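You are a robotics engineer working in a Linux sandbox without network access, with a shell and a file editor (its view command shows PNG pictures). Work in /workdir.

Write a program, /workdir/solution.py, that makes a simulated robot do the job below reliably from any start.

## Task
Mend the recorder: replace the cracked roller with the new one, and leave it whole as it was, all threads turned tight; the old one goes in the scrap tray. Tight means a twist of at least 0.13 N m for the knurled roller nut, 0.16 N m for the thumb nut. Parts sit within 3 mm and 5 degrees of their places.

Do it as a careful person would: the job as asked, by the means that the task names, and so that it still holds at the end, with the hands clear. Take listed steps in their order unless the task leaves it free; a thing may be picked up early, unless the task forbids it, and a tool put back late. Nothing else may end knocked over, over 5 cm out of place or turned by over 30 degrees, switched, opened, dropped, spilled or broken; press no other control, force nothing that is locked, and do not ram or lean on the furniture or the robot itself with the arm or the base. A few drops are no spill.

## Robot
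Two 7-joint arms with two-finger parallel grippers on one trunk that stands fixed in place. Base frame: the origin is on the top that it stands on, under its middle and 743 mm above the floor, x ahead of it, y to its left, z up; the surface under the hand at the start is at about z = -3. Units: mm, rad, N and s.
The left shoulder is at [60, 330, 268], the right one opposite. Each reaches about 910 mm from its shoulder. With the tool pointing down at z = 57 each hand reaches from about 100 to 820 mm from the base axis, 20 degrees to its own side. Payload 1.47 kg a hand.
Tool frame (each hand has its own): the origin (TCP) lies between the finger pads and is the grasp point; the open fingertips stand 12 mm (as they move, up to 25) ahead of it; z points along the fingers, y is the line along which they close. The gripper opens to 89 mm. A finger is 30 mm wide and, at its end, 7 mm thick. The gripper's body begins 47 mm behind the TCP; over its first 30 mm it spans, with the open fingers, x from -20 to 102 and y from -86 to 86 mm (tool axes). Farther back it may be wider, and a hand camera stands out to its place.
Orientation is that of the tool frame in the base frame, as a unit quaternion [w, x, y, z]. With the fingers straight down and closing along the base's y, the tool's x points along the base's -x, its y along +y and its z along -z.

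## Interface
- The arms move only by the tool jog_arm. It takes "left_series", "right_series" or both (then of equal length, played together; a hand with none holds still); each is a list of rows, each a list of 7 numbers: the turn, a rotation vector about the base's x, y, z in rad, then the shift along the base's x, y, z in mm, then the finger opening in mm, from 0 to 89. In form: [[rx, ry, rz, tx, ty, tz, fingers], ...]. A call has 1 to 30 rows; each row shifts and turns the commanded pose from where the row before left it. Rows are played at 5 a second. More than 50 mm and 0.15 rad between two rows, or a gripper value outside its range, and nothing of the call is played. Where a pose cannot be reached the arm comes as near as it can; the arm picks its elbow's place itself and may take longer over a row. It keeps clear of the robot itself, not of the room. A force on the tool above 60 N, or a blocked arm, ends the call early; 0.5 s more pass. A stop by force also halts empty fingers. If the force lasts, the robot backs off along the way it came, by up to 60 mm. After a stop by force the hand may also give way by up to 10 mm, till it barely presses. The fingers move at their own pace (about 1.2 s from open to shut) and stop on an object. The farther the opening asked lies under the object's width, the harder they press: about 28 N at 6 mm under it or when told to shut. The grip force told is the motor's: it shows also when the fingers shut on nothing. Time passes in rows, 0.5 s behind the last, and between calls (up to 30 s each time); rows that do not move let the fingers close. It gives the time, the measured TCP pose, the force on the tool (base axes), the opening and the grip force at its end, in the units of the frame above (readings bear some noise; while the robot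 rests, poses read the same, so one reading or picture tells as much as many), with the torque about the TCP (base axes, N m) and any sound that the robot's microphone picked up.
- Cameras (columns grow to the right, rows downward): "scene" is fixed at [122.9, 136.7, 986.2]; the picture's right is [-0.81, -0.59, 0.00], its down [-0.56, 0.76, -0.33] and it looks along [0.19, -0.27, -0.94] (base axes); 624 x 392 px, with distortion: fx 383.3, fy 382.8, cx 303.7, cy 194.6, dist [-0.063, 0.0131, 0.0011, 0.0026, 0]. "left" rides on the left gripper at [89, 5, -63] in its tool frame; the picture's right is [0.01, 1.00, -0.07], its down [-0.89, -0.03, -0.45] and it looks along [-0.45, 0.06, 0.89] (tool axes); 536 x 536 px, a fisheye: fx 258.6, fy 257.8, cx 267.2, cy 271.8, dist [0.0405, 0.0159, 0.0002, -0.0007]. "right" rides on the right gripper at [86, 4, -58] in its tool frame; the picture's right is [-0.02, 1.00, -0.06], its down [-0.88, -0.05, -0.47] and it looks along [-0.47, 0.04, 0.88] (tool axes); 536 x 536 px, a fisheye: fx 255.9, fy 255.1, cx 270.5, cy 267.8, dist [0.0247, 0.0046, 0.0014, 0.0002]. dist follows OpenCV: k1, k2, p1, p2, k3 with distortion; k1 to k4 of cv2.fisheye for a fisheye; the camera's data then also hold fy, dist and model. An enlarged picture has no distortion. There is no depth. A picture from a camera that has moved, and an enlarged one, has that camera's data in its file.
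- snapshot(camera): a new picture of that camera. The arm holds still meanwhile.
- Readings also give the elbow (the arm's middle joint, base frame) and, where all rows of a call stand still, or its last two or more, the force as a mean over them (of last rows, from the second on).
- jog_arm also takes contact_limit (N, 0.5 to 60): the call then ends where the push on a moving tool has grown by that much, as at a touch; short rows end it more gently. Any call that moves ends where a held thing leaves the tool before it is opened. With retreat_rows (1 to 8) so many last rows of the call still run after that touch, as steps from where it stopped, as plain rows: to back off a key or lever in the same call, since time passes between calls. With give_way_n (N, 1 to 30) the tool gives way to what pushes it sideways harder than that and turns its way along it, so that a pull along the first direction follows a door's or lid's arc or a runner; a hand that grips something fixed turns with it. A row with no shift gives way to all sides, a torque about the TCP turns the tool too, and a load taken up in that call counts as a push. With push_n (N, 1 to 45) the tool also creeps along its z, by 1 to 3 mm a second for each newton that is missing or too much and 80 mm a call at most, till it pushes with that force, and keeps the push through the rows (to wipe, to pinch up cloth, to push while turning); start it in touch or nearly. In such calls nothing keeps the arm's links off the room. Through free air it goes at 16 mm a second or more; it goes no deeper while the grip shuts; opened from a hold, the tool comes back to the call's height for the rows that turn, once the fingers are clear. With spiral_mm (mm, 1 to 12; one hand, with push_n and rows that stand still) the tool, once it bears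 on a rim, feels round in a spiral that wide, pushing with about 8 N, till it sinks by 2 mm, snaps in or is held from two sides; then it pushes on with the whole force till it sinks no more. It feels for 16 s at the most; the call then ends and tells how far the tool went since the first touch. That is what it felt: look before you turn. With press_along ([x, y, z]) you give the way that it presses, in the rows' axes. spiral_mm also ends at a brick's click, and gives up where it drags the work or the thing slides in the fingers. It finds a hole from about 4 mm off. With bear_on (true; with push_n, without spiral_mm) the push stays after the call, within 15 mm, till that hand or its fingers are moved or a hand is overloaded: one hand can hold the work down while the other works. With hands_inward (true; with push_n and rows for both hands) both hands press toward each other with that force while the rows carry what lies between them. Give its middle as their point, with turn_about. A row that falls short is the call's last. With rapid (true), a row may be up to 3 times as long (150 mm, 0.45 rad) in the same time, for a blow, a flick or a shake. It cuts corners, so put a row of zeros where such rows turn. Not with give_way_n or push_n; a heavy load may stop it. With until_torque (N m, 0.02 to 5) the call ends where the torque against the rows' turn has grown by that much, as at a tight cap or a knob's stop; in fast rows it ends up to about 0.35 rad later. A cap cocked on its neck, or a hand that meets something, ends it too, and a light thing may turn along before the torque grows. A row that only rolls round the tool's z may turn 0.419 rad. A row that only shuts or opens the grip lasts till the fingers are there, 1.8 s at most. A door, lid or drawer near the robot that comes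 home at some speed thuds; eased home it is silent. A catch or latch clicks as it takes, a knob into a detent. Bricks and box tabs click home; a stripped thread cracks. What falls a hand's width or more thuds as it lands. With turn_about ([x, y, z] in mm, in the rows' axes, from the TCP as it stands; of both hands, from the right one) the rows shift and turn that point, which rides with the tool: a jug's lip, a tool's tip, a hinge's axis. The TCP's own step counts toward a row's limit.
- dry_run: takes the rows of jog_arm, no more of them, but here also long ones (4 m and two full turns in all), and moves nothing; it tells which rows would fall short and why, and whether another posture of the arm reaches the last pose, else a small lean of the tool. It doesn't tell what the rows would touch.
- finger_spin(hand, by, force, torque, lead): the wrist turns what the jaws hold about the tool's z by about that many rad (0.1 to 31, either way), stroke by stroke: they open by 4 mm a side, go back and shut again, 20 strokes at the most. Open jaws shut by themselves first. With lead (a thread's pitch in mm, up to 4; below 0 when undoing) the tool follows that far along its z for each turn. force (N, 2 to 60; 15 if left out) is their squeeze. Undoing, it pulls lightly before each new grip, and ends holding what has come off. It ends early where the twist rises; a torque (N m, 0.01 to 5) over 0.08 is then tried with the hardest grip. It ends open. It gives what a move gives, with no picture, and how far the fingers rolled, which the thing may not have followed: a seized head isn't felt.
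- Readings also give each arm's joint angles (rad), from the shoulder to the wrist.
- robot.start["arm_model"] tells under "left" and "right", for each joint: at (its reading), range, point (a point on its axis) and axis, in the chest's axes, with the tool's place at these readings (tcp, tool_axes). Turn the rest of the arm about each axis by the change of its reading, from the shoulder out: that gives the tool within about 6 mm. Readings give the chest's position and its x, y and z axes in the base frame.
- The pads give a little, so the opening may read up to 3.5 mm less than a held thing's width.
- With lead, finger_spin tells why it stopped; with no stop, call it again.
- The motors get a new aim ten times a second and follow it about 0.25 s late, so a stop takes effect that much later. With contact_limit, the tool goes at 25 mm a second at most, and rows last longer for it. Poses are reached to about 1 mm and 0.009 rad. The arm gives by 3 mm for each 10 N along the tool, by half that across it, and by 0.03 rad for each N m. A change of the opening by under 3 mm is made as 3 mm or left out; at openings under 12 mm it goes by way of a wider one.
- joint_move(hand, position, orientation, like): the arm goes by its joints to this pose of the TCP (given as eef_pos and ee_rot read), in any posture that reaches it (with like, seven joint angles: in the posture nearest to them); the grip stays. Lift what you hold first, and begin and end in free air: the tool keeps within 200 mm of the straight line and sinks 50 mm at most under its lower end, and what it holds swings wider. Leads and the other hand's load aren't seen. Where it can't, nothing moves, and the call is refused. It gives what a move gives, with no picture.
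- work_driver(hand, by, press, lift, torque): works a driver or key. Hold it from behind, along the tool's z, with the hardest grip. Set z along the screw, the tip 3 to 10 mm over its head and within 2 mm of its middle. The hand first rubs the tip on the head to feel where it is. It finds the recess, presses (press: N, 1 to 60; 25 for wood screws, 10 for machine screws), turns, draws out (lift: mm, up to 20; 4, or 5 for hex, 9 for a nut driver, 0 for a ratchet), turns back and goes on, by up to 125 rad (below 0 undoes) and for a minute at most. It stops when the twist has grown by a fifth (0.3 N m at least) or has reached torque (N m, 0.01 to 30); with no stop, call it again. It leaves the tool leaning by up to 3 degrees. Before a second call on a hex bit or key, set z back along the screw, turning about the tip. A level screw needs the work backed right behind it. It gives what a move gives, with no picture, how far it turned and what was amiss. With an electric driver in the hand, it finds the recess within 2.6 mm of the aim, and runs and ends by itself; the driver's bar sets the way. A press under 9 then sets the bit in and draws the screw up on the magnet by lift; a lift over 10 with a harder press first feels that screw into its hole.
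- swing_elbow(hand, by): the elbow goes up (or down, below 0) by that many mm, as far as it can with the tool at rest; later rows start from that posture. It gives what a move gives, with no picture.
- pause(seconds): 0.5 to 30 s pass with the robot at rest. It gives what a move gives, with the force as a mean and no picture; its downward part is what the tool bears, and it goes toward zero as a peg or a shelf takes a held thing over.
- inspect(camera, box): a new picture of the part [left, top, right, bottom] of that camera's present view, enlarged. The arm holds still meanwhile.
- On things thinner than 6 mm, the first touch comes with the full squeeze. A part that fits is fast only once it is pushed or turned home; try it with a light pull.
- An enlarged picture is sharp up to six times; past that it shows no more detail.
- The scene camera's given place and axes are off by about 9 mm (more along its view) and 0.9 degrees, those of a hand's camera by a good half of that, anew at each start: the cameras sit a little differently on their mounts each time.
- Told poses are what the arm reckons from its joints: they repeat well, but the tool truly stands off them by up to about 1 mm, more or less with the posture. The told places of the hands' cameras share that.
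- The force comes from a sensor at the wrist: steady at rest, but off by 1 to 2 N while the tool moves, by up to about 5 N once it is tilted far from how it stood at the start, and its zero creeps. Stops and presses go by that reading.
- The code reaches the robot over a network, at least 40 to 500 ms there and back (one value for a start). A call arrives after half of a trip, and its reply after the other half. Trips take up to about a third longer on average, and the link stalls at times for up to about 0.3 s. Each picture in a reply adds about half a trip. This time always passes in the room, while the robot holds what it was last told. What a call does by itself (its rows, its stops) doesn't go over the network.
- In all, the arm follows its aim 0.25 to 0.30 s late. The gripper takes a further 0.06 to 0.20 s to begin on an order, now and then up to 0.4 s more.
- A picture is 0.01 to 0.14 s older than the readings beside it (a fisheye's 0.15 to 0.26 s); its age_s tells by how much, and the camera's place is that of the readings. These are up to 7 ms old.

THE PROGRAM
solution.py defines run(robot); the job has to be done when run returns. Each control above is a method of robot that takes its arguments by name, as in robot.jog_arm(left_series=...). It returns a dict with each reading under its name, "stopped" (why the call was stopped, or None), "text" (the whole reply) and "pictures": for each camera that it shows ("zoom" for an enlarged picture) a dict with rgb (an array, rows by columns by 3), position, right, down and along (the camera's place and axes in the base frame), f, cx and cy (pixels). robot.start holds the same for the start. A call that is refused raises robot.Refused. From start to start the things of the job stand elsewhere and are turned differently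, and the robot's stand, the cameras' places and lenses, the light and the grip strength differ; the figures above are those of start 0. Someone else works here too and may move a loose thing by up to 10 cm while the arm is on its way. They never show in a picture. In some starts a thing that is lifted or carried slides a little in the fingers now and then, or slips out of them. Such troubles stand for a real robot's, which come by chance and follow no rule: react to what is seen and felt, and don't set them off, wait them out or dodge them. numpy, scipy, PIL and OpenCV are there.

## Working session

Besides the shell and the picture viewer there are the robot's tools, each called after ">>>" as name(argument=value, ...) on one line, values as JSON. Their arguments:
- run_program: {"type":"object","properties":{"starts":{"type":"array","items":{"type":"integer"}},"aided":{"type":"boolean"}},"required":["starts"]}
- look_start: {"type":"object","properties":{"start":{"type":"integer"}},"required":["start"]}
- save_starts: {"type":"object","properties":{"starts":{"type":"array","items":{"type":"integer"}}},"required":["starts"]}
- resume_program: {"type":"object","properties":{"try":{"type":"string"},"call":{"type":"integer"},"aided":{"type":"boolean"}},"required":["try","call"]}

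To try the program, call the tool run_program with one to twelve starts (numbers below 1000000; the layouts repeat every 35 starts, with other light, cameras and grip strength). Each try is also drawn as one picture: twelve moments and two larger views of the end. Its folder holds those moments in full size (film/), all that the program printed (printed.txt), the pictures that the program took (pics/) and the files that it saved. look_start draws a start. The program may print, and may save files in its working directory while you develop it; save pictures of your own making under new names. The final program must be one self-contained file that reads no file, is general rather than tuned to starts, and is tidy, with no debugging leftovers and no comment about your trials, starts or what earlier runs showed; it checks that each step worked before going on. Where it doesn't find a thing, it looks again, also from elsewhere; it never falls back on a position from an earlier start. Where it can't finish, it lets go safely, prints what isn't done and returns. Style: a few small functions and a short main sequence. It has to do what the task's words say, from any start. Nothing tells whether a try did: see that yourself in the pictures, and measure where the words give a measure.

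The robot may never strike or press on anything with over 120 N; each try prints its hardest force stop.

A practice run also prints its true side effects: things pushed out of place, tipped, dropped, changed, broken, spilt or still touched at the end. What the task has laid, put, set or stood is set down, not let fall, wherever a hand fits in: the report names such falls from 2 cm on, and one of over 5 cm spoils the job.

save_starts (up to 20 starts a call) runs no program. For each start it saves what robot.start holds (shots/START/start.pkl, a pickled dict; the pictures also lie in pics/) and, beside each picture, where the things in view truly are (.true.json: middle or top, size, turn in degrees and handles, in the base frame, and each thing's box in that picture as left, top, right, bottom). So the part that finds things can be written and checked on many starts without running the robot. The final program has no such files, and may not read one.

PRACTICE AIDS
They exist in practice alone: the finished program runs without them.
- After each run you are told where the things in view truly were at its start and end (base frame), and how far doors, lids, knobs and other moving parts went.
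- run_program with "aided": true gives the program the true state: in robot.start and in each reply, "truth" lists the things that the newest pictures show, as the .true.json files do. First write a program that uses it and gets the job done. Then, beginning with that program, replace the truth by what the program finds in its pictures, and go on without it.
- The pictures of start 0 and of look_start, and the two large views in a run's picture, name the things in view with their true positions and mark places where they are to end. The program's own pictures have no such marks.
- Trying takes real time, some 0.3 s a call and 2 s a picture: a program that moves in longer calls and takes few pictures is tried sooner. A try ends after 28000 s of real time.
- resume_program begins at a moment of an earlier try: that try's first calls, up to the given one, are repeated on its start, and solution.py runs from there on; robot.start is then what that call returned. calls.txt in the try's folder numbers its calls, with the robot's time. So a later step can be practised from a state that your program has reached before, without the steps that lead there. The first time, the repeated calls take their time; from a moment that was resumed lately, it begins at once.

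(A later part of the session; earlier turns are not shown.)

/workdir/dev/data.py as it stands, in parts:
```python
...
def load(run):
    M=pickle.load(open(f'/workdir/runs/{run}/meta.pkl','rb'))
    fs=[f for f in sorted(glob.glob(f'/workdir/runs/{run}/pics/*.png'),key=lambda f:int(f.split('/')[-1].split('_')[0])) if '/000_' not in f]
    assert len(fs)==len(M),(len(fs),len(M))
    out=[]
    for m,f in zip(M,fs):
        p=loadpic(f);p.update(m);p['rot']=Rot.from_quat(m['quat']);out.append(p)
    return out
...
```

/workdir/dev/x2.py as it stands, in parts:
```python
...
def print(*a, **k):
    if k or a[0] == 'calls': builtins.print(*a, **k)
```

```bash
cd /workdir/dev && sed -n 430,900p main.py
```

```text
        for i, nut in enumerate(nuts):
            seen = spot(hand, THUMB_NUT.outline * rough.scale, nut, 30, lifts=range(-32, 29, 4))
            if seen is not None:
                sightings.append((i, hand.eye, hand.tool, unit(seen[:3] - hand.eye)))
    if len(sightings) < 8:
        raise Trouble("the thumb nuts were not seen clearly")
    shift, turn, nuts = camera_error(sightings, nuts)
    hand.jaws = 0
    hand.move(nuts[0] + UP * (fingertips(0) + 30), step=5)
    lift = UP * (hand.touch(nuts[0, 2] + fingertips(0) + 15, 40) + 15)
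    hand.camera_shift, hand.camera_turn = hand.camera_shift + shift - lift, hand.camera_turn + turn
    scale = apart(*nuts) / SPAN
    hand.recorder = Recorder(nuts.mean(0) + lift - UP * THUMB_NUT.height * scale,
                             bearing(nuts[1] - nuts[0]) - np.pi / 2, scale)
    hand.withdraw()


def overlook(hand, point):
    """Put the camera high over a point."""
    hand.travel(np.r_[point[0], point[1] + 70 * hand.sign, 250], hand.sign * np.pi / 2)


def find_tray(hand):
    """The middle of the scrap tray's floor. The tray is the large red patch beside the recorder."""
    middle = hand.tray.mean(0) if len(hand.tray) else hand.recorder.at(130, -290, 22)
    for aside in (0, 0, -50, 40):
        overlook(hand, middle + [aside, 0, 0])
        plan = hand.look(middle, rim(np.r_[middle, 0, 0, 0], 170, 170))
        red, green, _ = np.moveaxis(plan.rgb, -1, 0)
        labels, _ = ndimage.label(ndimage.binary_closing(red > 2.4 * green + 15, iterations=3))
        patch = np.argwhere(labels == 1 + np.bincount(labels.ravel(), minlength=2)[1:].argmax())
        if len(patch) * plan.step ** 2 > 1500:
            centre, size, angle = cv2.minAreaRect(np.float32(plan.point(patch)[:, :2]))
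            middle, last = np.r_[centre, middle[2]], middle
            if apart(middle, last) < 50 and 55 < min(size) <= max(size) < 135:
                hand.tray = rim(np.r_[middle, np.radians(angle), 0, 0], size[0] / 2, size[1] / 2)
                return middle - UP * 18
    raise Trouble("the scrap tray was not found")


def roomy_grip(part, pose):
    """The hand's yaw, and the part's shift across the pads, that leave the gripper most room at that pose."""
    hand, half, square = part.hand, part.open / 2, pose[3] - np.pi / 2
    things = np.vstack([hand.tray, *part.surroundings()]) - pose[:3] + UP * (part.height - part.spare)
    # From each height over the fingertips on, the gripper spans that far back, forth and to either side.
    tiers = ((-1, -15, 15, half + 8), (10, -15, 15, half + 13), (25, -17, 17, half + 20),
             (44, -20, 20, half + 35), (62, -22, 22, half + 50), (62, 0, 115, 35), (90, -45, 115, 86))

    def merit(grip):
        yaw, shift = grip
        x, y, z = (Rotation.from_euler("z", np.pi - yaw).apply(things) + [shift, 0, 0]).T
        room = min(np.maximum(np.maximum(back - x, x - forth), abs(y) - side)[z > height].min(initial=20)
                   for height, back, forth, side in tiers)
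        awkwardness = abs(wrapped(yaw - square)) + 0.4 * abs(shift + 7 * bool(part.lean))
        doubt = sum(8 * np.cos(yaw - failed) ** 8 for failed in part.failed_yaws)
        return 10 * np.tanh(room / 5) - awkwardness - doubt - 999 * (abs(hand.turn_for(pose[:3], yaw)[1]) > SWEEP)

    loose = apart(pose, part.seat) > 8
    yaws = square + np.radians(np.arange(0, 360, 10 if part.round and loose else 180))
    return max(product(yaws, (-11, -7, -4, 0, 4, 7, 11) if loose and not hand.load else [0]), key=merit)


def hover(part, pose):
    """Bring the hand over a pose, ready to put the part there or to take it."""
    hand, (yaw, shift) = part.hand, roomy_grip(part, pose)
    if not hand.load:
        hand.offset, hand.jaws = part.offset + [shift, 0, 0], part.open
    hand.travel(pose[:3] + UP * (HOVER + max(part.height - part.spare, 10)), yaw)


def look_closely(part, pose):
    """Hover over a place and, if the part is there, note exactly where."""
    hover(part, pose)
    seen = spot(part.hand, part.outline, pose[:3], 10, part.yaws(pose[3], 6), range(-8, 9, 4), brown=part.brown)
    part.lost = seen is None
    if not part.lost:
        level = pose[2] if abs(seen[2] - pose[2]) < 2.5 else seen[2]
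        part.pose = np.r_[on_level(part.hand.eye, seen[:3], level), (part.seat if part.round else seen)[3:]]
    return not part.lost


def floor_under(part, point):
    """The height of what a part would lie on at that point."""
    tops = [edge[0, 2] for edge in part.surroundings() if within(edge, point) > 0]
    return max(tops, default=part.hand.recorder.pose[2])


def candidates(part):
    """Things of a part's size that lie on the mat or on the recorder, from its last place outward."""
    hand, recorder, tried = part.hand, part.hand.recorder, []
    grid = [recorder.at(x, y, 0) for x in (-30, 130) for y in range(-330, 331, 165)]
    lifts = np.array([-4, COVER.height, DECK_TOP, REEL_TOP, COVER_TOP]) * recorder.scale
    for place in [part.pose, *sorted(grid, key=lambda point: apart(point, part.pose))[:6]]:
        part.assume(part.shapes[0])
        overlook(hand, place)
        guesses = scout(hand, part.outline, np.r_[place[:2], part.rest[2]], 130, part.yaws(0, 90), lifts)[1]
        resting = [guess for guess in guesses[:150]
                   if abs(guess[2] - part.height - floor_under(part, guess)) < part.length / 4]
        for guess in islice((g for g in resting if all(apart(g, other) > 10 for other in tried)), 6):
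            tried.append(guess)
            yield guess


def identify(part, guess):
    """Look straight down at a thing, and if it is the part, lying on whichever face, look closely."""
    fits = []
    overlook(part.hand, guess)
    for shape in part.shapes:
        part.assume(shape)
        near = guess[:3] + UP * (shape.height - part.shapes[0].height)
        yaws = part.yaws(0, 180, 5) if part.lean else part.yaws(guess[3], 3)
        fits.append((shape, *best_fit(part.hand, part.outline, near, 20, yaws, (-8, 0, 8), brown=part.brown)))
    shape, pose, score = max(fits, key=lambda fit: fit[2])
    part.assume(shape)
    return score >= MATCH and look_closely(part, pose)


def locate(part):
    """Find a part: where it was last, or else anywhere round that place. Ends hovering over it."""
    if part.on_pin():
        part.assume(part.shapes[0])
    if (part.on_pin() or not part.lost) and look_closely(part, part.seat if part.on_pin() else part.pose):
        return
    if not any(identify(part, guess) for guess in candidates(part)):
        raise Trouble(f"the {part.name} was not found")


def find_seat(part):
    """Measure where the pins that take a part stand now."""
    hand = part.hand
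    hand.offset, hand.jaws = part.offset, part.open
    for pin in part.pins:
        for yaw in (-np.pi / 2, 0, np.pi):
            hand.travel(pin + UP * (HOVER + part.height + 5), hand.recorder.yaw + yaw)
            seen = spot(hand, PIN * hand.recorder.scale, pin, 7)
            if seen is not None and abs(seen[2] - pin[2]) < 4:
                pin[:] = on_level(hand.eye, seen[:3], pin[2])
                break
        else:
            raise Trouble(f"the pin for the {part.name} was not found")
    part.seat[:2] = np.mean(part.pins, 0)[:2]
    if len(part.pins) == 2:
        part.seat[3] = bearing(part.pins[1] - part.pins[0]) - np.pi / 2


def check_hold(part):
    """See how the part sits in the fingers, to steer by the middle of its top; tells how far it had slid."""
    hand, before, yaws = part.hand, part.hand.point, part.yaws(part.hand.yaw + np.pi / 2, 0)
    upright, free = (spot(hand, part.outline, before, 14, yaws, range(-12, 9, 2), tilted) for tilted in (False, True))
    if upright is None or free is None or np.hypot(*free[4:]) > np.radians(4 if part.round else 2):
        raise Trouble(f"the {part.name} sits askew in the fingers")
    level = before[2] if abs(upright[2] - before[2]) < 1.5 else upright[2]
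    hand.offset = hand.tool.inv().apply(on_level(hand.eye, upright[:3], level) - hand.tcp)
    return np.linalg.norm(hand.point - before)


# ---------------------------------------------------------------- handling

def grasp(part):
    part.hand.grip(0)
    if not -4.5 < part.hand.opening - part.width < 2.5:
        release(part)
        raise Trouble(f"the fingers missed the {part.name}")


def release(part):
    part.hand.load, part.hand.offset = None, part.offset
    if part.hand.jaws != part.open:
        part.hand.grip(part.open)


def stroke(nut, turn, **options):
    """Turn a gripped nut and follow its thread; true if stopped early."""
    nut.pose[2] += PITCH * turn / (2 * np.pi)
    return nut.hand.steer(nut.pose[:3], turn, **options)


def regrip(nut, wrist):
    """Let go of a nut, swing the wrist to that angle and grip again; tells the twist read with open fingers."""
    release(nut)
    nut.hand.move(nut.pose[:3], wrist - nut.hand.wrist)
    idle = nut.hand.twist
    grasp(nut)
    return idle


def unscrew(nut):
    """Undo a nut till a light pull lifts it."""
    for count in range(16):
        regrip(nut, -SWEEP)
        stroke(nut, SWEEP - nut.hand.wrist)
        if nut.pose[2] > nut.seat[2] + 3.5 and not nut.hand.feel(6, 1.2):
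            return
    release(nut)
    raise Trouble(f"the {nut.name} does not come off")


def start_thread(nut, entry):
    """Set a held nut on its pin, give it a turn under a light push, and try with a light pull that it holds."""
    hand = nut.hand
    if not -6 < hand.touch(entry[2], 8) < 1.5:
        raise Trouble(f"the {nut.name} missed its pin")
    nut.pose = np.r_[entry[:2], hand.point[2], nut.seat[3:]]
    hand.offset = hand.offset - UP * 1.5
    hand.steer(nut.pose[:3])
    stroke(nut, -SWEEP - hand.wrist)
    if not hand.feel(6, 1.2):
        raise Trouble(f"the {nut.name}'s thread did not take")


def tighten(nut):
    """Turn a nut on in small steps till it bears well over the twist asked; tells the most that it bore."""
    idle, most = regrip(nut, SWEEP), 0
    for count in range(24):
        stroke(nut, -0.05)
        most = max(most, nut.hand.twist - idle)
        if most >= 1.45 * nut.twist:
            break
    return most


def screw_down(nut):
    """Run a started nut down to its seat and turn it tight."""
    for count in range(24):
        nut.pose[2] = max(nut.pose[2], nut.seat[2] + PITCH / 2)
        regrip(nut, SWEEP)
        rate = 0.4 if nut.pose[2] > nut.seat[2] + 3 else 0.2
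        if stroke(nut, -SWEEP - nut.hand.wrist, rate=rate, until_torque=0.06):
            twist = tighten(nut)
            if twist > 1.15 * nut.twist:
                print(f"The {nut.name} is tight at {twist:.2f} N m.")
                return
    release(nut)
    raise Trouble(f"the {nut.name} does not get tight")


def slide_home(part):
    """Lower a held part over its pins, feeling for them if it lands on their tips."""
    hand = part.hand
    hand.feel(part.seat[2] - 4 - hand.point[2], 2, 4)
    for options in ({"push_n": 3}, {"push_n": 6, "spiral_mm": 4}):
        if hand.point[2] > part.seat[2] + 3:
            hand.jog(np.zeros((10, 6)), **options)
    if hand.point[2] > part.seat[2] + 3.5:
        raise Trouble(f"the {part.name} does not go home")


def straddle(part):
    """Bring the open fingers down beside a loose part, taking the height from a touch of what it lies on."""
    hand = part.hand
    hover(part, part.pose)
    hand.settle(np.r_[part.pose[:2], hand.point[2] - 10])
    error = hand.touch(part.pose[2] - part.spare + fingertips(part.open) - fingertips(part.width))
    if error > 3.5:
        raise Trouble(f"the fingers cannot get down beside the {part.name}")
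    hand.move(part.pose[:3] + UP * (error if error > -4 else 0))


def tip_over(part):
    """Lay a held part down with the hand leaning, so that it drops on its next face."""
    hand, (x, y, yaw) = part.hand, TURNING_PLACES[part.hand.side]
    above = hand.recorder.at(x, y, 45) + UP * part.height
    hand.travel(above, hand.recorder.yaw + yaw)
    hand.move(above, lean=part.lean)
    hand.feel(-45 - part.height, 2)
    release(part)
    part.pose[:2], part.lost = above[:2], True
    hand.feel(50, 5, 10)


def uncover(fallen):
    """Fetch a nut that fell close to the head cover, taking the cover off for that."""
    robot = fallen.hand.robot
    in_the_way = [part for part in fallen.hand.parts[:3] if part.on_pin()]
    to_refit = [part for part in reversed(in_the_way) if part.done]
    fallen.failed_yaws = []
    for part in [*in_the_way, fallen]:
        persist(robot, take_off, part)
    for part in to_refit:
        persist(robot, put_on, part)


def seize(part):
    """Find a part and get hold of it, unscrewing it if it is a nut on its pin."""
    hand, cover = part.hand, part.hand.parts[2]
    if part.failed_yaws and cover.on_pin() and not part.on_pin() and within(hand.recorder.case, part.pose) > 0:
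        uncover(part)
    try:
        locate(part)
        hand.settle(part.pose[:3]) if part.on_pin() else straddle(part)
        unscrew(part) if part.twist and part.on_pin() else grasp(part)
    except Trouble:
        part.failed_yaws.append(hand.yaw)
        raise
    hand.load, part.done, part.failed_yaws = part, False, []


def pick_up(part):
    """Take a part from wherever it is, and lift it upright, clear of its pins or of what it lies on."""
    hand = part.hand
    if not hand.load:
        seize(part)
    rise = part.pins[0][2] + part.height - hand.point[2] if apart(hand.point, part.seat) < 10 else 0
    if hand.feel(max(rise, 0) + 5, 3, 8):
        part.pose[:3] = hand.point
        release(part)
        raise Trouble(f"the {part.name} sticks")
    if part.lean:
        tip_over(part)
        raise Trouble(f"the {part.name} had to be turned over")


def set_down(part, pose):
    """Lower the held part till it stands, let go, and see that it stays."""
    hover(part, pose)
    if part.hand.touch(pose[2], 15) > 4 + part.height / 2:
        pose[1] += 40 * part.hand.sign
        raise Trouble(f"something lies where the {part.name} should go")
    part.pose = pose.copy()
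    release(part)
    locate(part)


def take_off(part):
    pick_up(part)
    set_down(part, part.rest)


def scrap(roller):
    hand = roller.hand
    floor = find_tray(hand)
    pick_up(roller)
    set_down(roller, np.r_[floor + UP * roller.height, roller.seat[3:]])
    find_tray(hand)
    if within(hand.tray, roller.pose) < roller.width / 3:
        raise Trouble(f"the {roller.name} is not in the tray")
    roller.done = True


def put_on(part):
    hand = part.hand
    if hand.load or part.on_pin():
        take_off(part)
    find_seat(part)
    pick_up(part)
    entry = np.r_[part.seat[:2], part.pins[0][2] + part.height]
    hand.travel(entry + UP * 15, roomy_grip(part, part.seat)[0])
    if part.twist:
        hand.move(entry + UP * 15, SWEEP - hand.wrist)
    check_hold(part)
    for attempt in range(3):
        hand.settle(entry + UP * 3)
        if check_hold(part) < 0.8:
            break
    if part.twist:
        start_thread(part, entry)
        screw_down(part)
    else:
        slide_home(part)
    release(part)
    part.pose = part.seat.copy()
    if not look_closely(part, part.seat) or np.linalg.norm((part.pose - part.seat)[:3]) > 2.4:
        raise Trouble(f"the {part.name} does not sit right")
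    part.done = True


# ---------------------------------------------------------------- the job

def persist(robot, step, *subjects):
    """Do a step, starting it afresh a few times if it goes wrong."""
    for attempt in range(11):
        try:
            return step(*subjects)
        except (Trouble, robot.Refused) as trouble:
            print(f"Trying again: {trouble}.")
    step(*subjects)


def get_bearings(left, right):
    left.jaws = right.jaws = 89
    right.withdraw()
    calibrate(left, survey(left))
    calibrate(right, left.recorder)


def mend(robot, left, right):
    persist(robot, get_bearings, left, right)
    kept = [Part("right thumb nut", left, THUMB_NUT, [-SPAN / 2], NUT_TOP, (165, 212), FALLEN_THUMB_NUT, twist=0.16),
            Part("left thumb nut", left, THUMB_NUT, [SPAN / 2], NUT_TOP, (165, 254), FALLEN_THUMB_NUT, twist=0.16),
            Part("head cover", left, COVER, [-SPAN / 2, SPAN / 2], COVER_TOP, (78, 277)),
            Part("roller nut", left, ROLLER_NUT, [SPINDLE_Y], 104.7, (165, 294), FALLEN_ROLLER_NUT, twist=0.13),
            Part("washer", left, WASHER, [SPINDLE_Y], 93.7, (165, 336))]
    old = Part("cracked roller", right, ROLLER, [SPINDLE_Y], 88.9, (-20, -230), FALLEN_ROLLER, brown=True)
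    new = Part("new roller", right, ROLLER, [SPINDLE_Y], 88.9, (-20, -230), FALLEN_ROLLER, brown=False)
    new.pose[:3], new.lost = right.recorder.at(80, -240, 0), True
    for part in filter(Part.on_pin, kept):
        persist(robot, take_off, part)
    left.withdraw()
    persist(robot, scrap, old)
    persist(robot, put_on, new)
    right.withdraw()
    for part in reversed(kept):
        persist(robot, put_on, part)


def let_go(hand):
    """Lay down what the hand still holds, open it and draw it clear."""
    with suppress(Trouble, hand.robot.Refused):
        if hand.load:
            hover(hand.load, hand.load.rest)
    with suppress(Trouble, hand.robot.Refused):
        if hand.load:
            hand.load = None
            hand.feel(-hand.tcp[2], 3)
        hand.grip(min(hand.opening + 9, 89))
        hand.withdraw()


def run(robot):
    parts = []
    hands = Hand(robot, "left", parts), Hand(robot, "right", parts)
    try:
        mend(robot, *hands)
        print("The recorder is mended.")
    except (Trouble, robot.Refused) as trouble:
        left_over = ", ".join(part.name for part in parts if not part.done)
        print(f"The recorder is not mended: {trouble}. Not done: {left_over or 'the whole job'}.")
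    for hand in hands:
        let_go(hand)
```

```bash
cd /workdir && cat dev/debug.py | head -150; ls shots | head -50; cat shots/26/pics/*scene*.true.json | head -c 3000
```

```text
# ======== practice harness ========
import pickle, sys, traceback, time
np.set_printoptions(precision=2, suppress=True, linewidth=250)
_LOG = open('log.txt', 'w'); _S = dict(n=0, pic=0, truth=[], t=0); _META = []
_DROP, _LOOSEN, _SEED = 0, True, 0
def _log(*a): print(*a, file=_LOG, flush=True)
def _where():
    f = sys._getframe(2); out = []
    while f:
        n = f.f_code.co_name
        if n in ('mend', 'run'): break
        if not n.startswith(('_', '<')) and n not in ('jog', 'persist'): out.append(n)
        f = f.f_back
    return '>'.join(out[::-1])
class _Robot:
    def __init__(s, r): s._r = r; s.start = r.start; s.Refused = r.Refused; s.seen = set(); s._truth(r.start); _S['rng'] = np.random.default_rng(int(r.start['pictures']['scene']['rgb'].sum()) + _SEED)
    def _truth(s, r):
        _S['truth'] = r.get('truth') or _S['truth']
        for t in r.get('truth') or []:
            if 'foot_top_z' in t and 'yaw' in t and any(w in t['name'] for w in ('roller', 'nut', 'cover', 'washer', 'tray', 'recorder')):
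                line = f"      TRUE {t['name']} {t['centre']} yaw {t['yaw']} tilt {t['tilt']} {t['foot_top_z']}"
                if line not in s.seen: s.seen.add(line); _log(line)
    def __getattr__(s, name):
        def _call(**k):
            hand = sys._getframe(1).f_locals.get('self'); dropped = False
            if name == 'jog_arm' and _S.get('drop') and hand.load and 'travel' in _where():
                key = f'{hand.side}_series'; rows = np.array(k[key])
                if np.linalg.norm(rows[:, 3:5].sum(0)) > 60:
                    _S['drop'] = False; dropped = True; rows = rows[:_S['rng'].integers(2, len(rows) + 1)]; rows[-2:, 6] = hand.opening + 8
                    r = s._r.jog_arm(**{key: rows.tolist()}); _log('DROP', hand.load.name, r[f'{hand.side}_eef_pos']); s._r.pause(seconds=2)
                    s._truth(s._r.snapshot(camera=hand.side)); _S['n'] += 3; k = {key: [[0] * 7]}
            r = getattr(s._r, name)(**k)
            if dropped: r['stopped'] = 'dropped'
            _S['n'] += 1; _S['t'] = r.get('t', _S['t'])
            if name == 'inspect': _log(_S['n'], _where(), k['box'], r['pictures']['zoom']['rgb'].shape[:2]); s._truth(r); return r
            d = 'left' if 'left_series' in k or k.get('hand') == 'left' else 'right'; g = lambda n: r[f'{d}_{n}']
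            z = Rotation.from_quat(np.roll(g('ee_rot'), -1)).apply([0, 0, 1])
            extra = [l[:110] for l in r['text'].split('\n') if l and not l.startswith(('t:', 'left_', 'right_', 'chest', 'right joints', 'left joints'))]
            _log(_S['n'], r['t'], d[0], _where(), g('eef_pos'), 'tl', (z[:2] * 1000).round().astype(int), 'j7', g('joint angles')[6], 'op', g('opening'), 'F', g('wrist_force'), 'Mz', g('moment')[2], *extra)
            return r
        return _call
_refine = Plan.refine
def _ref(self, outline, pose, freedom):
    out, score = _refine(self, outline, pose, freedom); _S['pic'] += 1
    _log('   fit', _S['pic'], out[:3], 'd', out[:3] - self.centre, 'ang', np.degrees(out[3:]).round(1), 'score %.2f' % score)
    im = np.clip(255 * (self.rgb / 255) ** .7, 0, 255).astype(np.uint8).copy()
    for c in self.trace(outline, out)[0]: cv2.circle(im, (int(np.clip(c[1], -1e4, 1e4) * 16), int(np.clip(c[0], -1e4, 1e4) * 16)), 20, (0, 255, 0), -1, cv2.LINE_AA, 4)
    cv2.putText(im, f"{_S['pic']} {score:.2f}", (4, 26), 0, .9, (0, 255, 255), 2); cv2.imwrite(f"fit_{_S['pic']:03d}.jpg", im[..., ::-1])
    _META.append(dict(call=_S['n'], pic=_S['pic'], where=_where(), part=_S.get('part'), eye=self.eye, axes=self._axes, centre=self.centre, half=self.step * PLAN / 2, pose=out, score=score, freedom=freedom, k=_S.get('k'), truth=_S['truth']))
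    return out, score
Plan.refine = _ref
_init = Plan.__init__
def _ini(self, picture, eye, axes, centre, half): _init(self, picture, eye, axes, centre, half); self._axes = axes
Plan.__init__ = _ini
_persist = persist
def persist(robot, step, part, *a):
    _S['part'] = getattr(part, 'name', ''); _log('=====', step.__name__, _S['part'], 'call', _S['n'], 't', _S['t'], 'seat', getattr(part, 'seat', ''))
    _S['drop'] = _S['rng'].random() < _DROP * (0.3 if 'cover' in _S['part'] else 1); _S['loosen'] = _LOOSEN
    return _persist(robot, step, part, *a)
_tighten = tighten
def tighten(nut):
    most = _tighten(nut)
    if _S['loosen']:
        _S['loosen'] = False; idle = regrip(nut, 0); seq = []
        for i in range(20): stroke(nut, 0.04); seq.append(round(float(idle - nut.hand.twist), 2))
        _log('LOOSEN', nut.name, most, seq); return 0
    return most
_calibrate = calibrate
def calibrate(hand, *a):
    _calibrate(hand, *a); _S['k'] = hand.recorder.scale
    _log('CAL', hand.side, hand.camera_shift, np.degrees(hand.camera_turn), hand.recorder.pose, 'k %.4f' % hand.recorder.scale)
_tinit = Trouble.__init__
def _ti(self, m): _tinit(self, m); _log('TROUBLE', m)
Trouble.__init__ = _ti
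_run = run
def run(robot):
    t0 = time.time()
    try: _run(_Robot(robot))
    except BaseException: _log(traceback.format_exc()); raise
    finally: pickle.dump(_META, open('meta.pkl', 'wb')); print('calls', _S['n'], 't', _S['t'], 'real %.0f' % (time.time() - t0))
0
1
10
11
12
13
14
15
16
17
18
19
2
20
21
22
23
24
25
26
27
28
29
3
30
31
32
33
34
35
36
37
38
39
4
5
6
7
8
9
{"time_s": 0.0, "things": [{"name": "new roller", "centre": [336.0, -260.0, 20.0], "size": [33.0, 33.0, 17.0], "yaw": 144.0, "tilt": 0, "foot_top_z": [11.0, 29.0], "box": [302, 226, 319, 244]}, {"name": "head cover", "centre": [306.0, -23.0, 115.0], "size": [177.0, 56.0, 28.0], "yaw": -104.0, "tilt": 0, "foot_top_z": [101.0, 129.0], "box": [165, 132, 242, 191]}, {"name": "thumb nut", "centre": [324.0, 49.0, 136.0], "size": [24.0, 24.0, 13.0], "yaw": -104.0, "tilt": 0, "foot_top_z": [129.0, 143.0], "box": [174, 134, 186, 146]}, {"name": "thumb nut", "centre": [288.0, -95.0, 136.0], "size": [24.0, 24.0, 13.0], "yaw": -104.0, "tilt": 0, "foot_top_z": [129.0, 143.0], "box": [217, 172, 230, 185]}, {"name": "scrap tray", "top": [381.0, -348.0, 15.0], "size": [100.0, 66.0], "yaw": 75.0}, {"name": "recorder", "centre": [358.0, -36.0, 74.0], "size": [333.0, 282.0, 127.0], "yaw": -104.0, "tilt": 0, "foot_top_z": [11.0, 138.0], "box": [129, 101, 328, 231]}, {"name": "leaflet", "centre": [559.0, -344.0, 132.0], "size": [420.0, 193.0, 265.0], "yaw": -104.0, "tilt": 0, "foot_top_z": [0.0, 265.0], "box": [302, 35, 531, 272]}, {"name": "recorder work board", "centre": [363.0, -37.0, 5.0], "size": [825.0, 316.0, 11.0], "yaw": -104.0, "tilt": 0, "foot_top_z": [0.0, 11.0], "box": [120, 75, 424, 369]}, {"name": "scrap tray", "centre": [381.0, -348.0, 22.0], "size": [111.0, 75.0, 21.0], "yaw": 75.0, "tilt": 0, "foot_top_z":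 [11.0, 32.0], "box": [329, 211, 392, 267]}]}
```

```bash
cd /workdir && cat dev/x2.py; cat dev/ed.py; ls runs | tail -30
```

```text
_N = {'right thumb nut': 2, 'left thumb nut': 1, 'head cover': 0, 'roller nut': 2, 'washer': 1, 'cracked roller': 1, 'new roller': 1}
def _landed(robot, part):
    R = part.hand.recorder; key = part.name.replace('left ', '').replace('right ', '')
    T = robot._r.snapshot(camera=part.hand.side).get('truth') or []; _S['n'] += 1
    return [((Rotation.from_euler('z', -R.yaw).apply(np.array(t['centre']) - R.pose[:3]) / R.scale).round().astype(int).tolist(), t.get('tilt')) for t in T if key in t['name'] and 'centre' in t]
def _try(robot, step, part):
    t = _S['t']
    try: _persist(robot, step, part); ok = True
    except (Trouble, robot.Refused) as e: ok = False; _log('GAVE UP', e); part.hand.load = None; part.lost = True
    return ok, round(_S['t'] - t)
def persist(robot, step, part, *a):
    _S['loosen'] = _S['drop'] = False
    if a or sys._getframe(1).f_code.co_name != 'mend': return _persist(robot, step, part, *a)
    rng, hand = _S['rng'], part.hand; _S['part'] = part.name
    if step is put_on:
        if part.name != 'new roller': return
        step = take_off
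    _log('=====', step.__name__, part.name, 'call', _S['n'], 't', _S['t'])
    ok, _ = _try(robot, step, part)
    for i in range(_N[part.name] or rng.random() < .4):
        if not ok or _S['t'] > 1500: break
        goal = part.pose.copy(); _try(robot, pick_up, part); u = rng.uniform(.1, 1)
        p = np.r_[(part.seat * (1 - u) + goal * u)[:2], hand.recorder.at(0, 0, NUT_TOP)[2] + 42 - hand.offset[2]]
        with suppress(Trouble):
            hand.travel(p, hand.yaw); lean = rng.uniform(.2, .7) * (rng.random() < .5) * part.round
            hand.move(p + UP * 10 * lean, lean=lean); hand.grip(part.open); robot._r.pause(seconds=2); _S['n'] += 1; hand.grip(0)
        at = _landed(robot, part); _log('===== drill', part.name, 'call', _S['n'], 'u %.2f lean %.1f' % (u, lean), at)
        ok, t = _try(robot, step, part); _log('RESULT', part.name, ok, t, _landed(robot, part))
import builtins
def print(*a, **k):
    if k or a[0] == 'calls': builtins.print(*a, **k)
def edit(*pairs,f='/workdir/dev/main.py'):
    s=open(f).read()
    for a,b in zip(pairs[::2],pairs[1::2]):
        assert s.count(a)==1,(s.count(a),a)
        s=s.replace(a,b)
    open(f,'w').write(s)
    open('/workdir/solution.py','w').write(open('/workdir/dev/main.py').read()+open('/workdir/dev/debug.py').read())
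    compile(s,f,'exec')
020_start19
020_start20
020_start21
020_start23
020_start24
020_start25
020_start27
020_start28
020_start29
020_start30
020_start31
021_start18
021_start21
021_start24
021_start27
022_start19
022_start20
022_start25
023_start0
023_start11
023_start15
023_start19
023_start23
023_start26
023_start3
023_start31
023_start33
023_start5
023_start6
023_start9
```

```bash
cd /workdir && cat > dev/geo.py <<'E'
import json,glob,numpy as np
from scipy.spatial.transform import Rotation as R
np.set_printoptions(precision=0,suppress=True,linewidth=200)
rows=[]
for s in range(40):
    T=json.load(open(glob.glob(f'shots/{s}/pics/*scene*.true.json')[0]))['things']
    g=lambda n:[t for t in T if t['name']==n and 'centre' in t]
    c=g('head cover')[0]; n=sorted([np.array(t['centre']) for t in g('thumb nut')],key=lambda p:p[1])
    k=c['size'][0]/173 if c['size'][0]>100 else c['size'][1]/173
    yaw=np.radians((c['yaw']+90+90)%180-90); o=np.array(c['centre'][:2])
    M=np.array([[np.cos(yaw),-np.sin(yaw)],[np.sin(yaw),np.cos(yaw)]])
    to=lambda p:(np.array(p[:2])-o)@M/k; fr=lambda p:o+k*M@np.array(p)
    b=g('recorder work board')[0]; nr=g('new roller'); tr=g('scrap tray')
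    bs=sorted(b['size'][:2]); bc=to(b['centre'])
    print(s,o,round(np.degrees(yaw)),'k%.2f'%k,'roller',to(nr[0]['centre']) if nr else None,'tray',to(tr[0]['centre']) if tr else None, (tr[0]['yaw']-round(np.degrees(yaw)))%180 if tr else None,'mat x',round(bc[0]-bs[0]/2/k),round(bc[0]+bs[0]/2/k),'y',round(bc[1]-bs[1]/2/k),round(bc[1]+bs[1]/2/k),'d',[round(np.linalg.norm(fr(p)-[60,-330])) for p in ((-20,-230),(20,-215),(40,-215),(150,-210))], 'dl',[round(np.linalg.norm(fr(p)-[60,330])) for p in ((78,277),(165,212),(165,336))])
E
python3 dev/geo.py
```

```text
0 [311.  34.] -2 k1.00 roller [  83. -241.] tray [ 135. -307.] 74.0 mat x -93 208 y -414 413 d [261, 302, 320, 421] dl [339, 433, 429]
1 [254. 126.] 3 k1.06 roller [ 104. -226.] tray [ 110. -302.] 11.0 mat x -83 196 y -389 387 d [281, 322, 338, 438] dl [278, 359, 386]
2 [306.  98.] -7 k0.96 roller [ 101. -245.] tray [ 162. -293.] 74.0 mat x -100 215 y -422 421 d [291, 326, 339, 421] dl [353, 431, 448]
3 [295. 141.] 11 k1.02 roller [  98. -216.] tray [ 154. -297.] 100.0 mat x -90 203 y -405 403 d [351, 394, 412, 516] dl [280, 364, 381]
4 [266. 135.] 8 k0.98 roller [  87. -242.] tray [ 169. -302.] 82.0 mat x -96 210 y -416 416 d [324, 364, 379, 473] dl [258, 338, 354]
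5 [294.  86.] 8 k1.00 roller [  86. -247.] tray [ 152. -280.] 92.0 mat x -100 215 y -425 424 d [308, 351, 368, 471] dl [276, 368, 368]
6 [313.  49.] -12 k0.95 roller [  99. -258.] tray [ 169. -298.] 90.0 mat x -106 220 y -428 426 d [254, 289, 301, 383] dl [382, 463, 472]
7 [283. 101.] 9 k1.05 roller [  88. -245.] tray [ 153. -284.] 89.0 mat x -93 208 y -409 410 d [306, 350, 369, 476] dl [268, 359, 368]
8 [285. 125.] 12 k1.07 roller [  85. -215.] tray [  72. -298.] 93.0 mat x -82 197 y -371 372 d [330, 376, 395, 506] dl [265, 355, 371]
9 [297. 105.] 8 k0.99 roller [  95. -251.] tray [  72. -333.] 1.0 mat x -95 209 y -420 420 d [324, 365, 383, 483] dl [281, 369, 374]
10 [267. 120.] 10 k1.03 roller [  84. -245.] tray [ 155. -284.] 83.0 mat x -89 202 y -397 397 d [311, 355, 372, 477] dl [252, 339, 354]
11 [226.  75.] 0 k1.03 roller [  95. -233.] tray [  62. -325.] 121.0 mat x -95 209 y -388 386 d [222, 262, 277, 372] dl [248, 338, 348]
12 [285. 102.] 13 k0.92 roller [  98. -265.] tray [ 175. -307.] 90.0 mat x -110 224 y -442 442 d [338, 377, 393, 488] dl [240, 329, 322]
13 [285.  64.] 5 k0.98 roller [  94. -254.] tray [ 164. -310.] 75.0 mat x -102 217 y -413 415 d [281, 322, 339, 438] dl [278, 370, 365]
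14 [277.  59.] -4 k0.99 roller [  82. -255.] tray [ 153. -306.] 91.0 mat x -93 207 y -420 418 d [244, 283, 298, 390] dl [313, 401, 406]
15 [321.  42.] -8 k0.97 roller [  95. -276.] tray [ 162. -287.] 88.0 mat x -103 217 y -441 443 d [261, 299, 314, 406] dl [375, 461, 465]
16 [301.  28.] -5 k1.06 roller [  70. -258.] tray [ 158. -305.] 104.0 mat x -93 207 y -406 406 d [231, 275, 293, 399] dl [349, 444, 447]
17 [317. 123.] 6 k0.93 roller [  87. -252.] tray [ 164. -320.] 91.0 mat x -103 217 y -433 431 d [353, 392, 407, 498] dl [308, 389, 396]
18 [297.  80.] -9 k1.08 roller [  96. -200.] tray [ 150. -275.] 72.0 mat x -89 204 y -380 380 d [245, 285, 300, 396] dl [368, 451, 475]
19 [310.  18.] -11 k1.06 roller [  82. -221.] tray [ 146. -274.] 88.0 mat x -86 197 y -380 381 d [215, 257, 274, 377] dl [389, 481, 489]
20 [287. 135.] 13 k0.95 roller [ 100. -265.] tray [ 171. -330.] 76.0 mat x -108 224 y -448 447 d [358, 398, 414, 510] dl [252, 336, 343]
21 [251.  32.] -2 k1.05 roller [  86. -238.] tray [ 169. -296.] 87.0 mat x -92 206 y -409 409 d [202, 245, 262, 367] dl [283, 381, 380]
22 [273.  22.] -5 k0.99 roller [  84. -266.] tray [ 159. -296.] 100.0 mat x -101 214 y -430 431 d [215, 255, 271, 367] dl [316, 410, 405]
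23 [307. 121.] 10 k1.06 roller [  85. -261.] tray [ 158. -244.] 83.0 mat x -94 207 y -403 402 d [339, 384, 403, 513] dl [293, 382, 396]
24 [288. 104.] 8 k1.05 roller [  91. -213.] tray [ 160. -288.] 83.0 mat x -88 202 y -393 394 d [308, 353, 371, 478] dl [278, 369, 379]
25 [314.  91.] 2 k1.03 roller [  88. -204.] tray [ 154. -290.] 88.0 mat x -89 204 y -395 395 d [304, 346, 364, 466] dl [328, 416, 427]
26 [306. -23.] -14 k1.02 roller [  84. -218.] tray [ 148. -290.] 89.0 mat x -97 212 y -403 403 d [189, 230, 247, 348] dl [404, 497, 497]
27 [275. 103.] -4 k0.96 roller [  97. -254.] tray [ 174. -311.] 90.0 mat x -107 222 y -414 414 d [280, 315, 328, 410] dl [310, 389, 404]
28 [297.  45.] -8 k0.97 roller [  96. -272.] tray [ 171. -321.] 78.0 mat x -103 218 y -436 437 d [245, 282, 296, 384] dl [350, 436, 440]
29 [297.  69.] -11 k0.97 roller [  89. -260.] tray [ 173. -304.] 92.0 mat x -100 215 y -416 418 d [254, 288, 300, 382] dl [363, 443, 457]
30 [292. 139.] 11 k0.98 roller [  84. -253.] tray [ 159. -298.] 95.0 mat x -95 209 y -435 434 d [354, 395, 412, 509] dl [270, 353, 365]
31 [273. 102.] -4 k0.94 roller [  90. -262.] tray [ 155. -312.] 79.0 mat x -105 221 y -429 429 d [283, 317, 329, 408] dl [305, 383, 396]
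32 [295.  65.] -7 k0.98 roller [  92. -243.] tray [ 164. -306.] 100.0 mat x -105 219 y -425 424 d [257, 294, 308, 396] dl [344, 428, 437]
33 [304.  76.] -11 k0.95 roller [  90. -257.] tray [ 163. -297.] 90.0 mat x -104 218 y -449 449 d [268, 302, 313, 391] dl [367, 444, 459]
34 [300. 134.] 10 k1.03 roller [  94. -215.] tray [ 158. -309.] 106.0 mat x -98 212 y -403 402 d [346, 389, 407, 512] dl [287, 372, 388]
35 [311.  34.] -2 k1.00 roller [  83. -241.] tray [ 135. -307.] 74.0 mat x -93 208 y -414 413 d [261, 302, 320, 421] dl [339, 433, 429]
36 [254. 126.] 3 k1.06 roller [ 104. -226.] tray [ 110. -302.] 11.0 mat x -83 196 y -389 387 d [281, 322, 338, 438] dl [278, 359, 386]
37 [306.  98.] -7 k0.96 roller [ 101. -245.] tray [ 162. -293.] 73.0 mat x -100 215 y -422 421 d [291, 326, 339, 421] dl [353, 431, 448]
38 [295. 140.] 11 k1.02 roller [  99. -215.] tray [ 155. -296.] 100.0 mat x -90 203 y -404 404 d [350, 393, 411, 515] dl [279, 364, 380]
39 [266. 135.] 8 k0.98 roller [  87. -242.] tray [ 169. -302.] 82.0 mat x -96 210 y -416 416 d [324, 364, 379, 473] dl [258, 338, 354]
```

```bash
cd /workdir && grep -n "did not get to" runs/023_start26/log.txt | head -5; n=$(grep -n "did not get to" runs/023_start26/log.txt | tail -8 | head -1 | cut -d: -f1); sed -n "$((n-6)),$((n+1))p" runs/023_start26/log.txt | cut -c1-330; echo; grep -h "reach" runs/02[0-3]*/log.txt | sed 's/.*Mz [-0-9.]* //' | sed 's/[0-9]\+/N/g' | sort | uniq -c | sort -rn | head
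```

```text
2316:TROUBLE the right hand did not get to [ 229. -246.   65.]
2319:TROUBLE the right hand did not get to [ 229. -246.   65.]
2322:TROUBLE the right hand did not get to [ 229. -246.   65.]
2325:TROUBLE the right hand did not get to [ 229. -246.   65.]
2328:TROUBLE the right hand did not get to [ 229. -246.   65.]
TROUBLE the right hand did not get to [ 229. -246.   65.]
1714 2979.9 r take_off>pick_up>feel [228.8, -246.2, 91.0] tl [-4 -2] j7 2.519 op 32.8 F [0.9, -0.4, 0.2] Mz -0.02
1715 2981.1 r take_off>set_down>hover>travel>move>steer [227.9, -246.6, 85.8] tl [-4 -2] j7 2.519 op 32.8 F [1.1, -0.5, 0.6] Mz -0.02 right hand out of reach, approached as far as the arm can: row 1 (row 1: the arm would meet the robot's body; 
TROUBLE the right hand did not get to [ 229. -246.   65.]
1716 2982.3 r take_off>pick_up>feel [228.8, -246.1, 91.1] tl [-4 -2] j7 2.519 op 32.8 F [0.6, -0.6, 0.3] Mz -0.02
1717 2983.3 r take_off>set_down>hover>travel>move>steer [228.4, -246.1, 85.5] tl [-4 -2] j7 2.517 op 32.8 F [0.8, -0.2, 0.4] Mz -0.02 right hand out of reach, approached as far as the arm can: row 1 (row 1: the arm would meet the robot's body; 
TROUBLE the right hand did not get to [ 229. -246.   65.]
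1718 2984.5 r take_off>pick_up>feel [228.9, -246.1, 91.5] tl [-2 -1] j7 2.517 op 32.8 F [0.5, -0.5, 0.1] Mz -0.02

     16 left hand out of reach, approached as far as the arm can: row N (row N: the arm would meet the robot's body; s
     12 right hand out of reach, approached as far as the arm can: row N (row N: the arm would meet the robot's body; 
      1 left hand out of reach, approached as far as the arm can: row N (row N: the arm would meet the robot's body;
      1 left hand out of reach, approached as far as the arm can: row N (row N: the arm is stretched; short by N.N mm
```

```bash
cd /workdir && grep "out of reach" runs/0[12]*/log.txt | sed 's/F \[.*Mz [-0-9.]* //; s/hand out of reach, approached as far as the arm can//' | cut -c1-260 | awk '!s[$1 $5]++' | head -40; n=$(grep -n "did not get to" runs/023_start26/log.txt | head -1 | cut -d: -f1); sed -n "$((n-8)),$((n+1))p" runs/023_start26/log.txt | cut -c1-250
```

```text
runs/016_start3/log.txt:1 4.0 r withdraw>travel>move [372.7, -206.5, 371.6] tl [-4  1] j7 -3.056 op 88.8 right : row 13 (row 13: the arm would meet the robot's body
runs/016_start3/log.txt:2 5.6 r withdraw>travel>move [372.6, -206.4, 371.6] tl [-4  1] j7 -3.056 op 88.8 right : row 1 (row 1: the arm would meet the robot's body; 
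runs/016_start3/log.txt:3 8.8 l withdraw>travel>move [385.4, 289.4, 330.3] tl [-4  1] j7 -3.056 op 88.8 left : row 12 (row 12: the arm would meet the robot's body;
runs/016_start3/log.txt:4 9.7 l withdraw>travel>move [385.2, 289.8, 330.7] tl [-4  1] j7 -3.056 op 88.8 left : row 1 (row 1: the arm would meet the robot's body; s
runs/016_start8/log.txt:1 4.2 r withdraw>travel>move [373.8, -199.2, 366.0] tl [-1 -2] j7 -3.054 op 88.7 right : row 13 (row 13: the arm would meet the robot's body
runs/016_start8/log.txt:2 6.2 r withdraw>travel>move [373.8, -199.2, 366.0] tl [-3  0] j7 -3.054 op 88.7 right : row 1 (row 1: the arm would meet the robot's body; 
runs/016_start8/log.txt:3 10.0 l withdraw>travel>move [340.5, 283.9, 373.5] tl [2 1] j7 -3.065 op 88.7 left : row 14 (row 14: the arm would meet the robot's body;
runs/016_start8/log.txt:4 11.2 l withdraw>travel>move [340.1, 284.4, 373.8] tl [2 1] j7 -3.065 op 88.7 left : row 1 (row 1: the arm would meet the robot's body; s
runs/019_start5/log.txt:573 945.6 l take_off>pick_up>locate>look_closely>hover>travel>move>steer [410.5, -117.9, 180.3] tl [-3 -3] j7 0.129 op 28.0 left : row 19 (row 19: joint 1 at its end (1 is at the shou
runs/019_start5/log.txt:575 947.8 l let_go>withdraw>travel>move>steer [411.9, -117.0, 193.7] tl [-3 -3] j7 0.113 op 36.8 left : row 1 (row 1: joint 1 at its end (1 is at the should
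runs/023_start11/log.txt:354 577.5 l take_off>pick_up>seize>locate>identify>look_closely>hover>travel>move>steer [176.5, 365.4, 205.0] tl [0 0] j7 0.021 op 70.5 left : row 17 (row 17: the arm would meet the robot's body;
runs/023_start11/log.txt:464 746.3 l take_off>pick_up>seize>locate>identify>overlook>travel>move>steer [190.0, 335.2, 251.8] tl [ 0 -3] j7 -1.777 op 69.7 left : row 1 (row 1: the arm would meet the robot's body; s
runs/023_start11/log.txt:465 747.1 l take_off>pick_up>seize>locate>candidates>overlook>travel>move>steer [188.6, 321.8, 252.4] tl [1 1] j7 -1.742 op 69.7 left : row 1 (row 1: the arm would meet the robot's body; s
runs/023_start11/log.txt:466 747.9 l take_off>pick_up>seize>locate>candidates>overlook>travel>move>steer [188.6, 322.0, 252.3] tl [0 0] j7 -1.744 op 69.7 left : row 1 (row 1: the arm would meet the robot's body; s
runs/023_start11/log.txt:467 748.7 l take_off>pick_up>seize>locate>candidates>overlook>travel>move>steer [188.6, 322.0, 252.3] tl [0 0] j7 -1.744 op 69.7 left : row 1 (row 1: the arm would meet the robot's body; s
runs/023_start11/log.txt:469 750.2 l take_off>pick_up>seize>locate>look_closely>hover>travel>move>steer [188.6, 322.0, 252.3] tl [0 0] j7 -1.744 op 28.3 left : row 1 (row 1: the arm would meet the robot's body; s
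runs/023_start26/log.txt:1707 2971.8 r take_off>set_down>hover>travel>move>steer [228.6, -246.3, 85.3] tl [2 1] j7 2.519 op 32.8 right : row 3 (row 3: the arm would meet the robot's body; 
runs/023_start26/log.txt:1709 2974.1 r take_off>set_down>hover>travel>move>steer [228.9, -246.1, 85.8] tl [-1  2] j7 2.519 op 32.8 right : row 1 (row 1: the arm would meet the robot's body; 
runs/023_start26/log.txt:1711 2976.4 r take_off>set_down>hover>travel>move>steer [228.6, -246.3, 85.7] tl [2 1] j7 2.519 op 32.8 right : row 1 (row 1: the arm would meet the robot's body; 
runs/023_start26/log.txt:1713 2978.6 r take_off>set_down>hover>travel>move>steer [228.7, -246.0, 85.6] tl [2 1] j7 2.517 op 32.8 right : row 1 (row 1: the arm would meet the robot's body; 
runs/023_start26/log.txt:1715 2981.1 r take_off>set_down>hover>travel>move>steer [227.9, -246.6, 85.8] tl [-4 -2] j7 2.519 op 32.8 right : row 1 (row 1: the arm would meet the robot's body; 
runs/023_start26/log.txt:1717 2983.3 r take_off>set_down>hover>travel>move>steer [228.4, -246.1, 85.5] tl [-4 -2] j7 2.517 op 32.8 right : row 1 (row 1: the arm would meet the robot's body; 
runs/023_start26/log.txt:1719 2985.6 r take_off>set_down>hover>travel>move>steer [228.5, -246.3, 86.9] tl [-4 -2] j7 2.517 op 32.8 right : row 1 (row 1: the arm would meet the robot's body; 
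runs/023_start26/log.txt:1721 2987.9 r take_off>set_down>hover>travel>move>steer [228.5, -246.1, 86.3] tl [-1  2] j7 2.52 op 32.8 right : row 1 (row 1: the arm would meet the robot's body; 
runs/023_start26/log.txt:1723 2990.2 r take_off>set_down>hover>travel>move>steer [228.8, -246.1, 87.9] tl [0 0] j7 2.52 op 32.8 right : row 1 (row 1: the arm would meet the robot's body; 
runs/023_start26/log.txt:1725 2992.5 r take_off>set_down>hover>travel>move>steer [228.6, -246.0, 87.6] tl [0 0] j7 2.519 op 32.8 right : row 1 (row 1: the arm would meet the robot's body; 
runs/023_start26/log.txt:1727 2994.7 r take_off>set_down>hover>travel>move>steer [228.2, -246.6, 87.1] tl [0 0] j7 2.519 op 32.8 right : row 1 (row 1: the arm would meet the robot's body; 
runs/023_start26/log.txt:1729 2997.0 r take_off>set_down>hover>travel>move>steer [228.1, -246.4, 87.0] tl [0 0] j7 2.519 op 32.8 right : row 1 (row 1: the arm would meet the robot's body; 
runs/023_start3/log.txt:919 1438.2 l take_off>pick_up>seize>locate>identify>overlook>travel>move>steer [170.6, 365.0, 270.9] tl [ 6 -3] j7 -0.525 op 36.7 left : row 3 (row 3: the arm would meet the robot's body; s
runs/023_start3/log.txt:958 1470.6 l take_off>pick_up>seize>locate>identify>overlook>travel>move>steer [135.6, 404.2, 271.6] tl [6 3] j7 -0.827 op 36.7 left : row 3 (row 3: the arm would meet the robot's body; s
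runs/023_start3/log.txt:995 1503.8 l take_off>pick_up>seize>locate>identify>overlook>travel>move>steer [174.1, 350.5, 270.9] tl [6 0] j7 -0.688 op 36.7 left : row 2 (row 2: the arm would meet the robot's body; s
runs/023_start3/log.txt:1034 1542.7 l take_off>pick_up>seize>locate>identify>overlook>travel>move>steer [117.5, 415.2, 270.7] tl [0 3] j7 -0.972 op 36.7 left : row 3 (row 3: the arm would meet the robot's body; s
runs/023_start3/log.txt:1069 1581.4 l take_off>pick_up>seize>locate>identify>overlook>travel>move>steer [168.3, 361.7, 271.5] tl [ 1 -1] j7 -0.799 op 36.7 left : row 2 (row 2: the arm would meet the robot's body; s
runs/023_start3/log.txt:1106 1617.7 l take_off>pick_up>seize>locate>identify>overlook>travel>move>steer [173.9, 351.8, 271.3] tl [ 1 -1] j7 -0.777 op 36.7 left : row 2 (row 2: the arm would meet the robot's body; s
runs/023_start3/log.txt:1245 1756.7 l take_off>pick_up>seize>locate>identify>overlook>travel>move>steer [147.9, 386.7, 271.1] tl [1 4] j7 -1.005 op 36.7 left : row 3 (row 3: the arm would meet the robot's body; s
runs/023_start3/log.txt:1278 1784.6 l take_off>pick_up>seize>locate>identify>overlook>travel>move>steer [176.4, 351.8, 270.7] tl [1 1] j7 -1.012 op 36.7 left : row 2 (row 2: the arm would meet the robot's body; s
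runs/023_start3/log.txt:1317 1824.5 l take_off>pick_up>seize>locate>identify>overlook>travel>move>steer [175.0, 356.8, 270.7] tl [6 0] j7 -1.072 op 36.7 left : row 2 (row 2: the arm would meet the robot's body; s
runs/023_start3/log.txt:1354 1858.5 l take_off>pick_up>seize>locate>identify>overlook>travel>move>steer [178.5, 351.4, 271.0] tl [4 1] j7 -1.065 op 36.7 left : row 2 (row 2: the arm would meet the robot's body; s
runs/023_start3/log.txt:1397 1903.9 l take_off>pick_up>seize>locate>identify>overlook>travel>move>steer [138.4, 401.4, 271.3] tl [-1  4] j7 -1.428 op 36.7 left : row 3 (row 3: the arm would meet the robot's body; s
runs/023_start6/log.txt:790 1197.1 l take_off>pick_up>seize>locate>candidates>overlook>travel>move>steer [570.4, -121.8, 250.9] tl [0 0] j7 -1.175 op 27.3 left : row 3 (row 3: the arm is stretched; short by 10.0 mm
1700 2957.2 r take_off>pick_up>seize>straddle>touch>feel [335.7, -259.0, 37.8] tl [-1 -1] j7 1.745 op 41.7 F [0.7, -0.4, 0.5] Mz 0.0
1701 2958.9 r take_off>pick_up>seize>straddle>touch>feel [336.2, -258.8, 35.0] tl [0 0] j7 1.751 op 42.0 F [0.9, -0.5, 0.9] Mz -0.02 stopped in row 4 (right hand): the force on the tool changed by as much as was asked; the commanded pose now l
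1702 2960.0 r take_off>pick_up>seize>straddle>move>steer [336.2, -258.6, 38.0] tl [ 1 -1] j7 1.745 op 42.0 F [0.7, -0.3, 0.2] Mz -0.02
1703 2961.6 r take_off>pick_up>seize>grasp>grip [336.2, -258.6, 37.9] tl [ 1 -1] j7 1.747 op 32.8 F [0.5, -0.2, 0.6] Mz -0.02
1704 2962.9 r take_off>pick_up>feel [336.2, -258.7, 42.9] tl [ 1 -1] j7 1.738 op 32.8 F [0.8, -0.3, -0.2] Mz -0.02
1705 2964.7 r take_off>set_down>hover>travel>move>steer [336.0, -258.2, 185.2] tl [0 0] j7 1.691 op 32.8 F [0.7, -0.4, 0.3] Mz -0.02
1706 2966.5 r take_off>set_down>hover>travel>move>steer [228.8, -246.3, 183.9] tl [2 5] j7 2.351 op 32.8 F [1.0, -0.7, 0.4] Mz -0.01
1707 2971.8 r take_off>set_down>hover>travel>move>steer [228.6, -246.3, 85.3] tl [2 1] j7 2.519 op 32.8 F [1.0, -0.9, 0.1] Mz -0.02 right hand out of reach, approached as far as the arm can: row 3 (row 3: the arm would meet the robot's body; 
TROUBLE the right hand did not get to [ 229. -246.   65.]
1708 2973.1 r take_off>pick_up>feel [229.3, -246.0, 90.6] tl [3 3] j7 2.519 op 32.8 F [0.6, -0.6, 0.1] Mz -0.02
```

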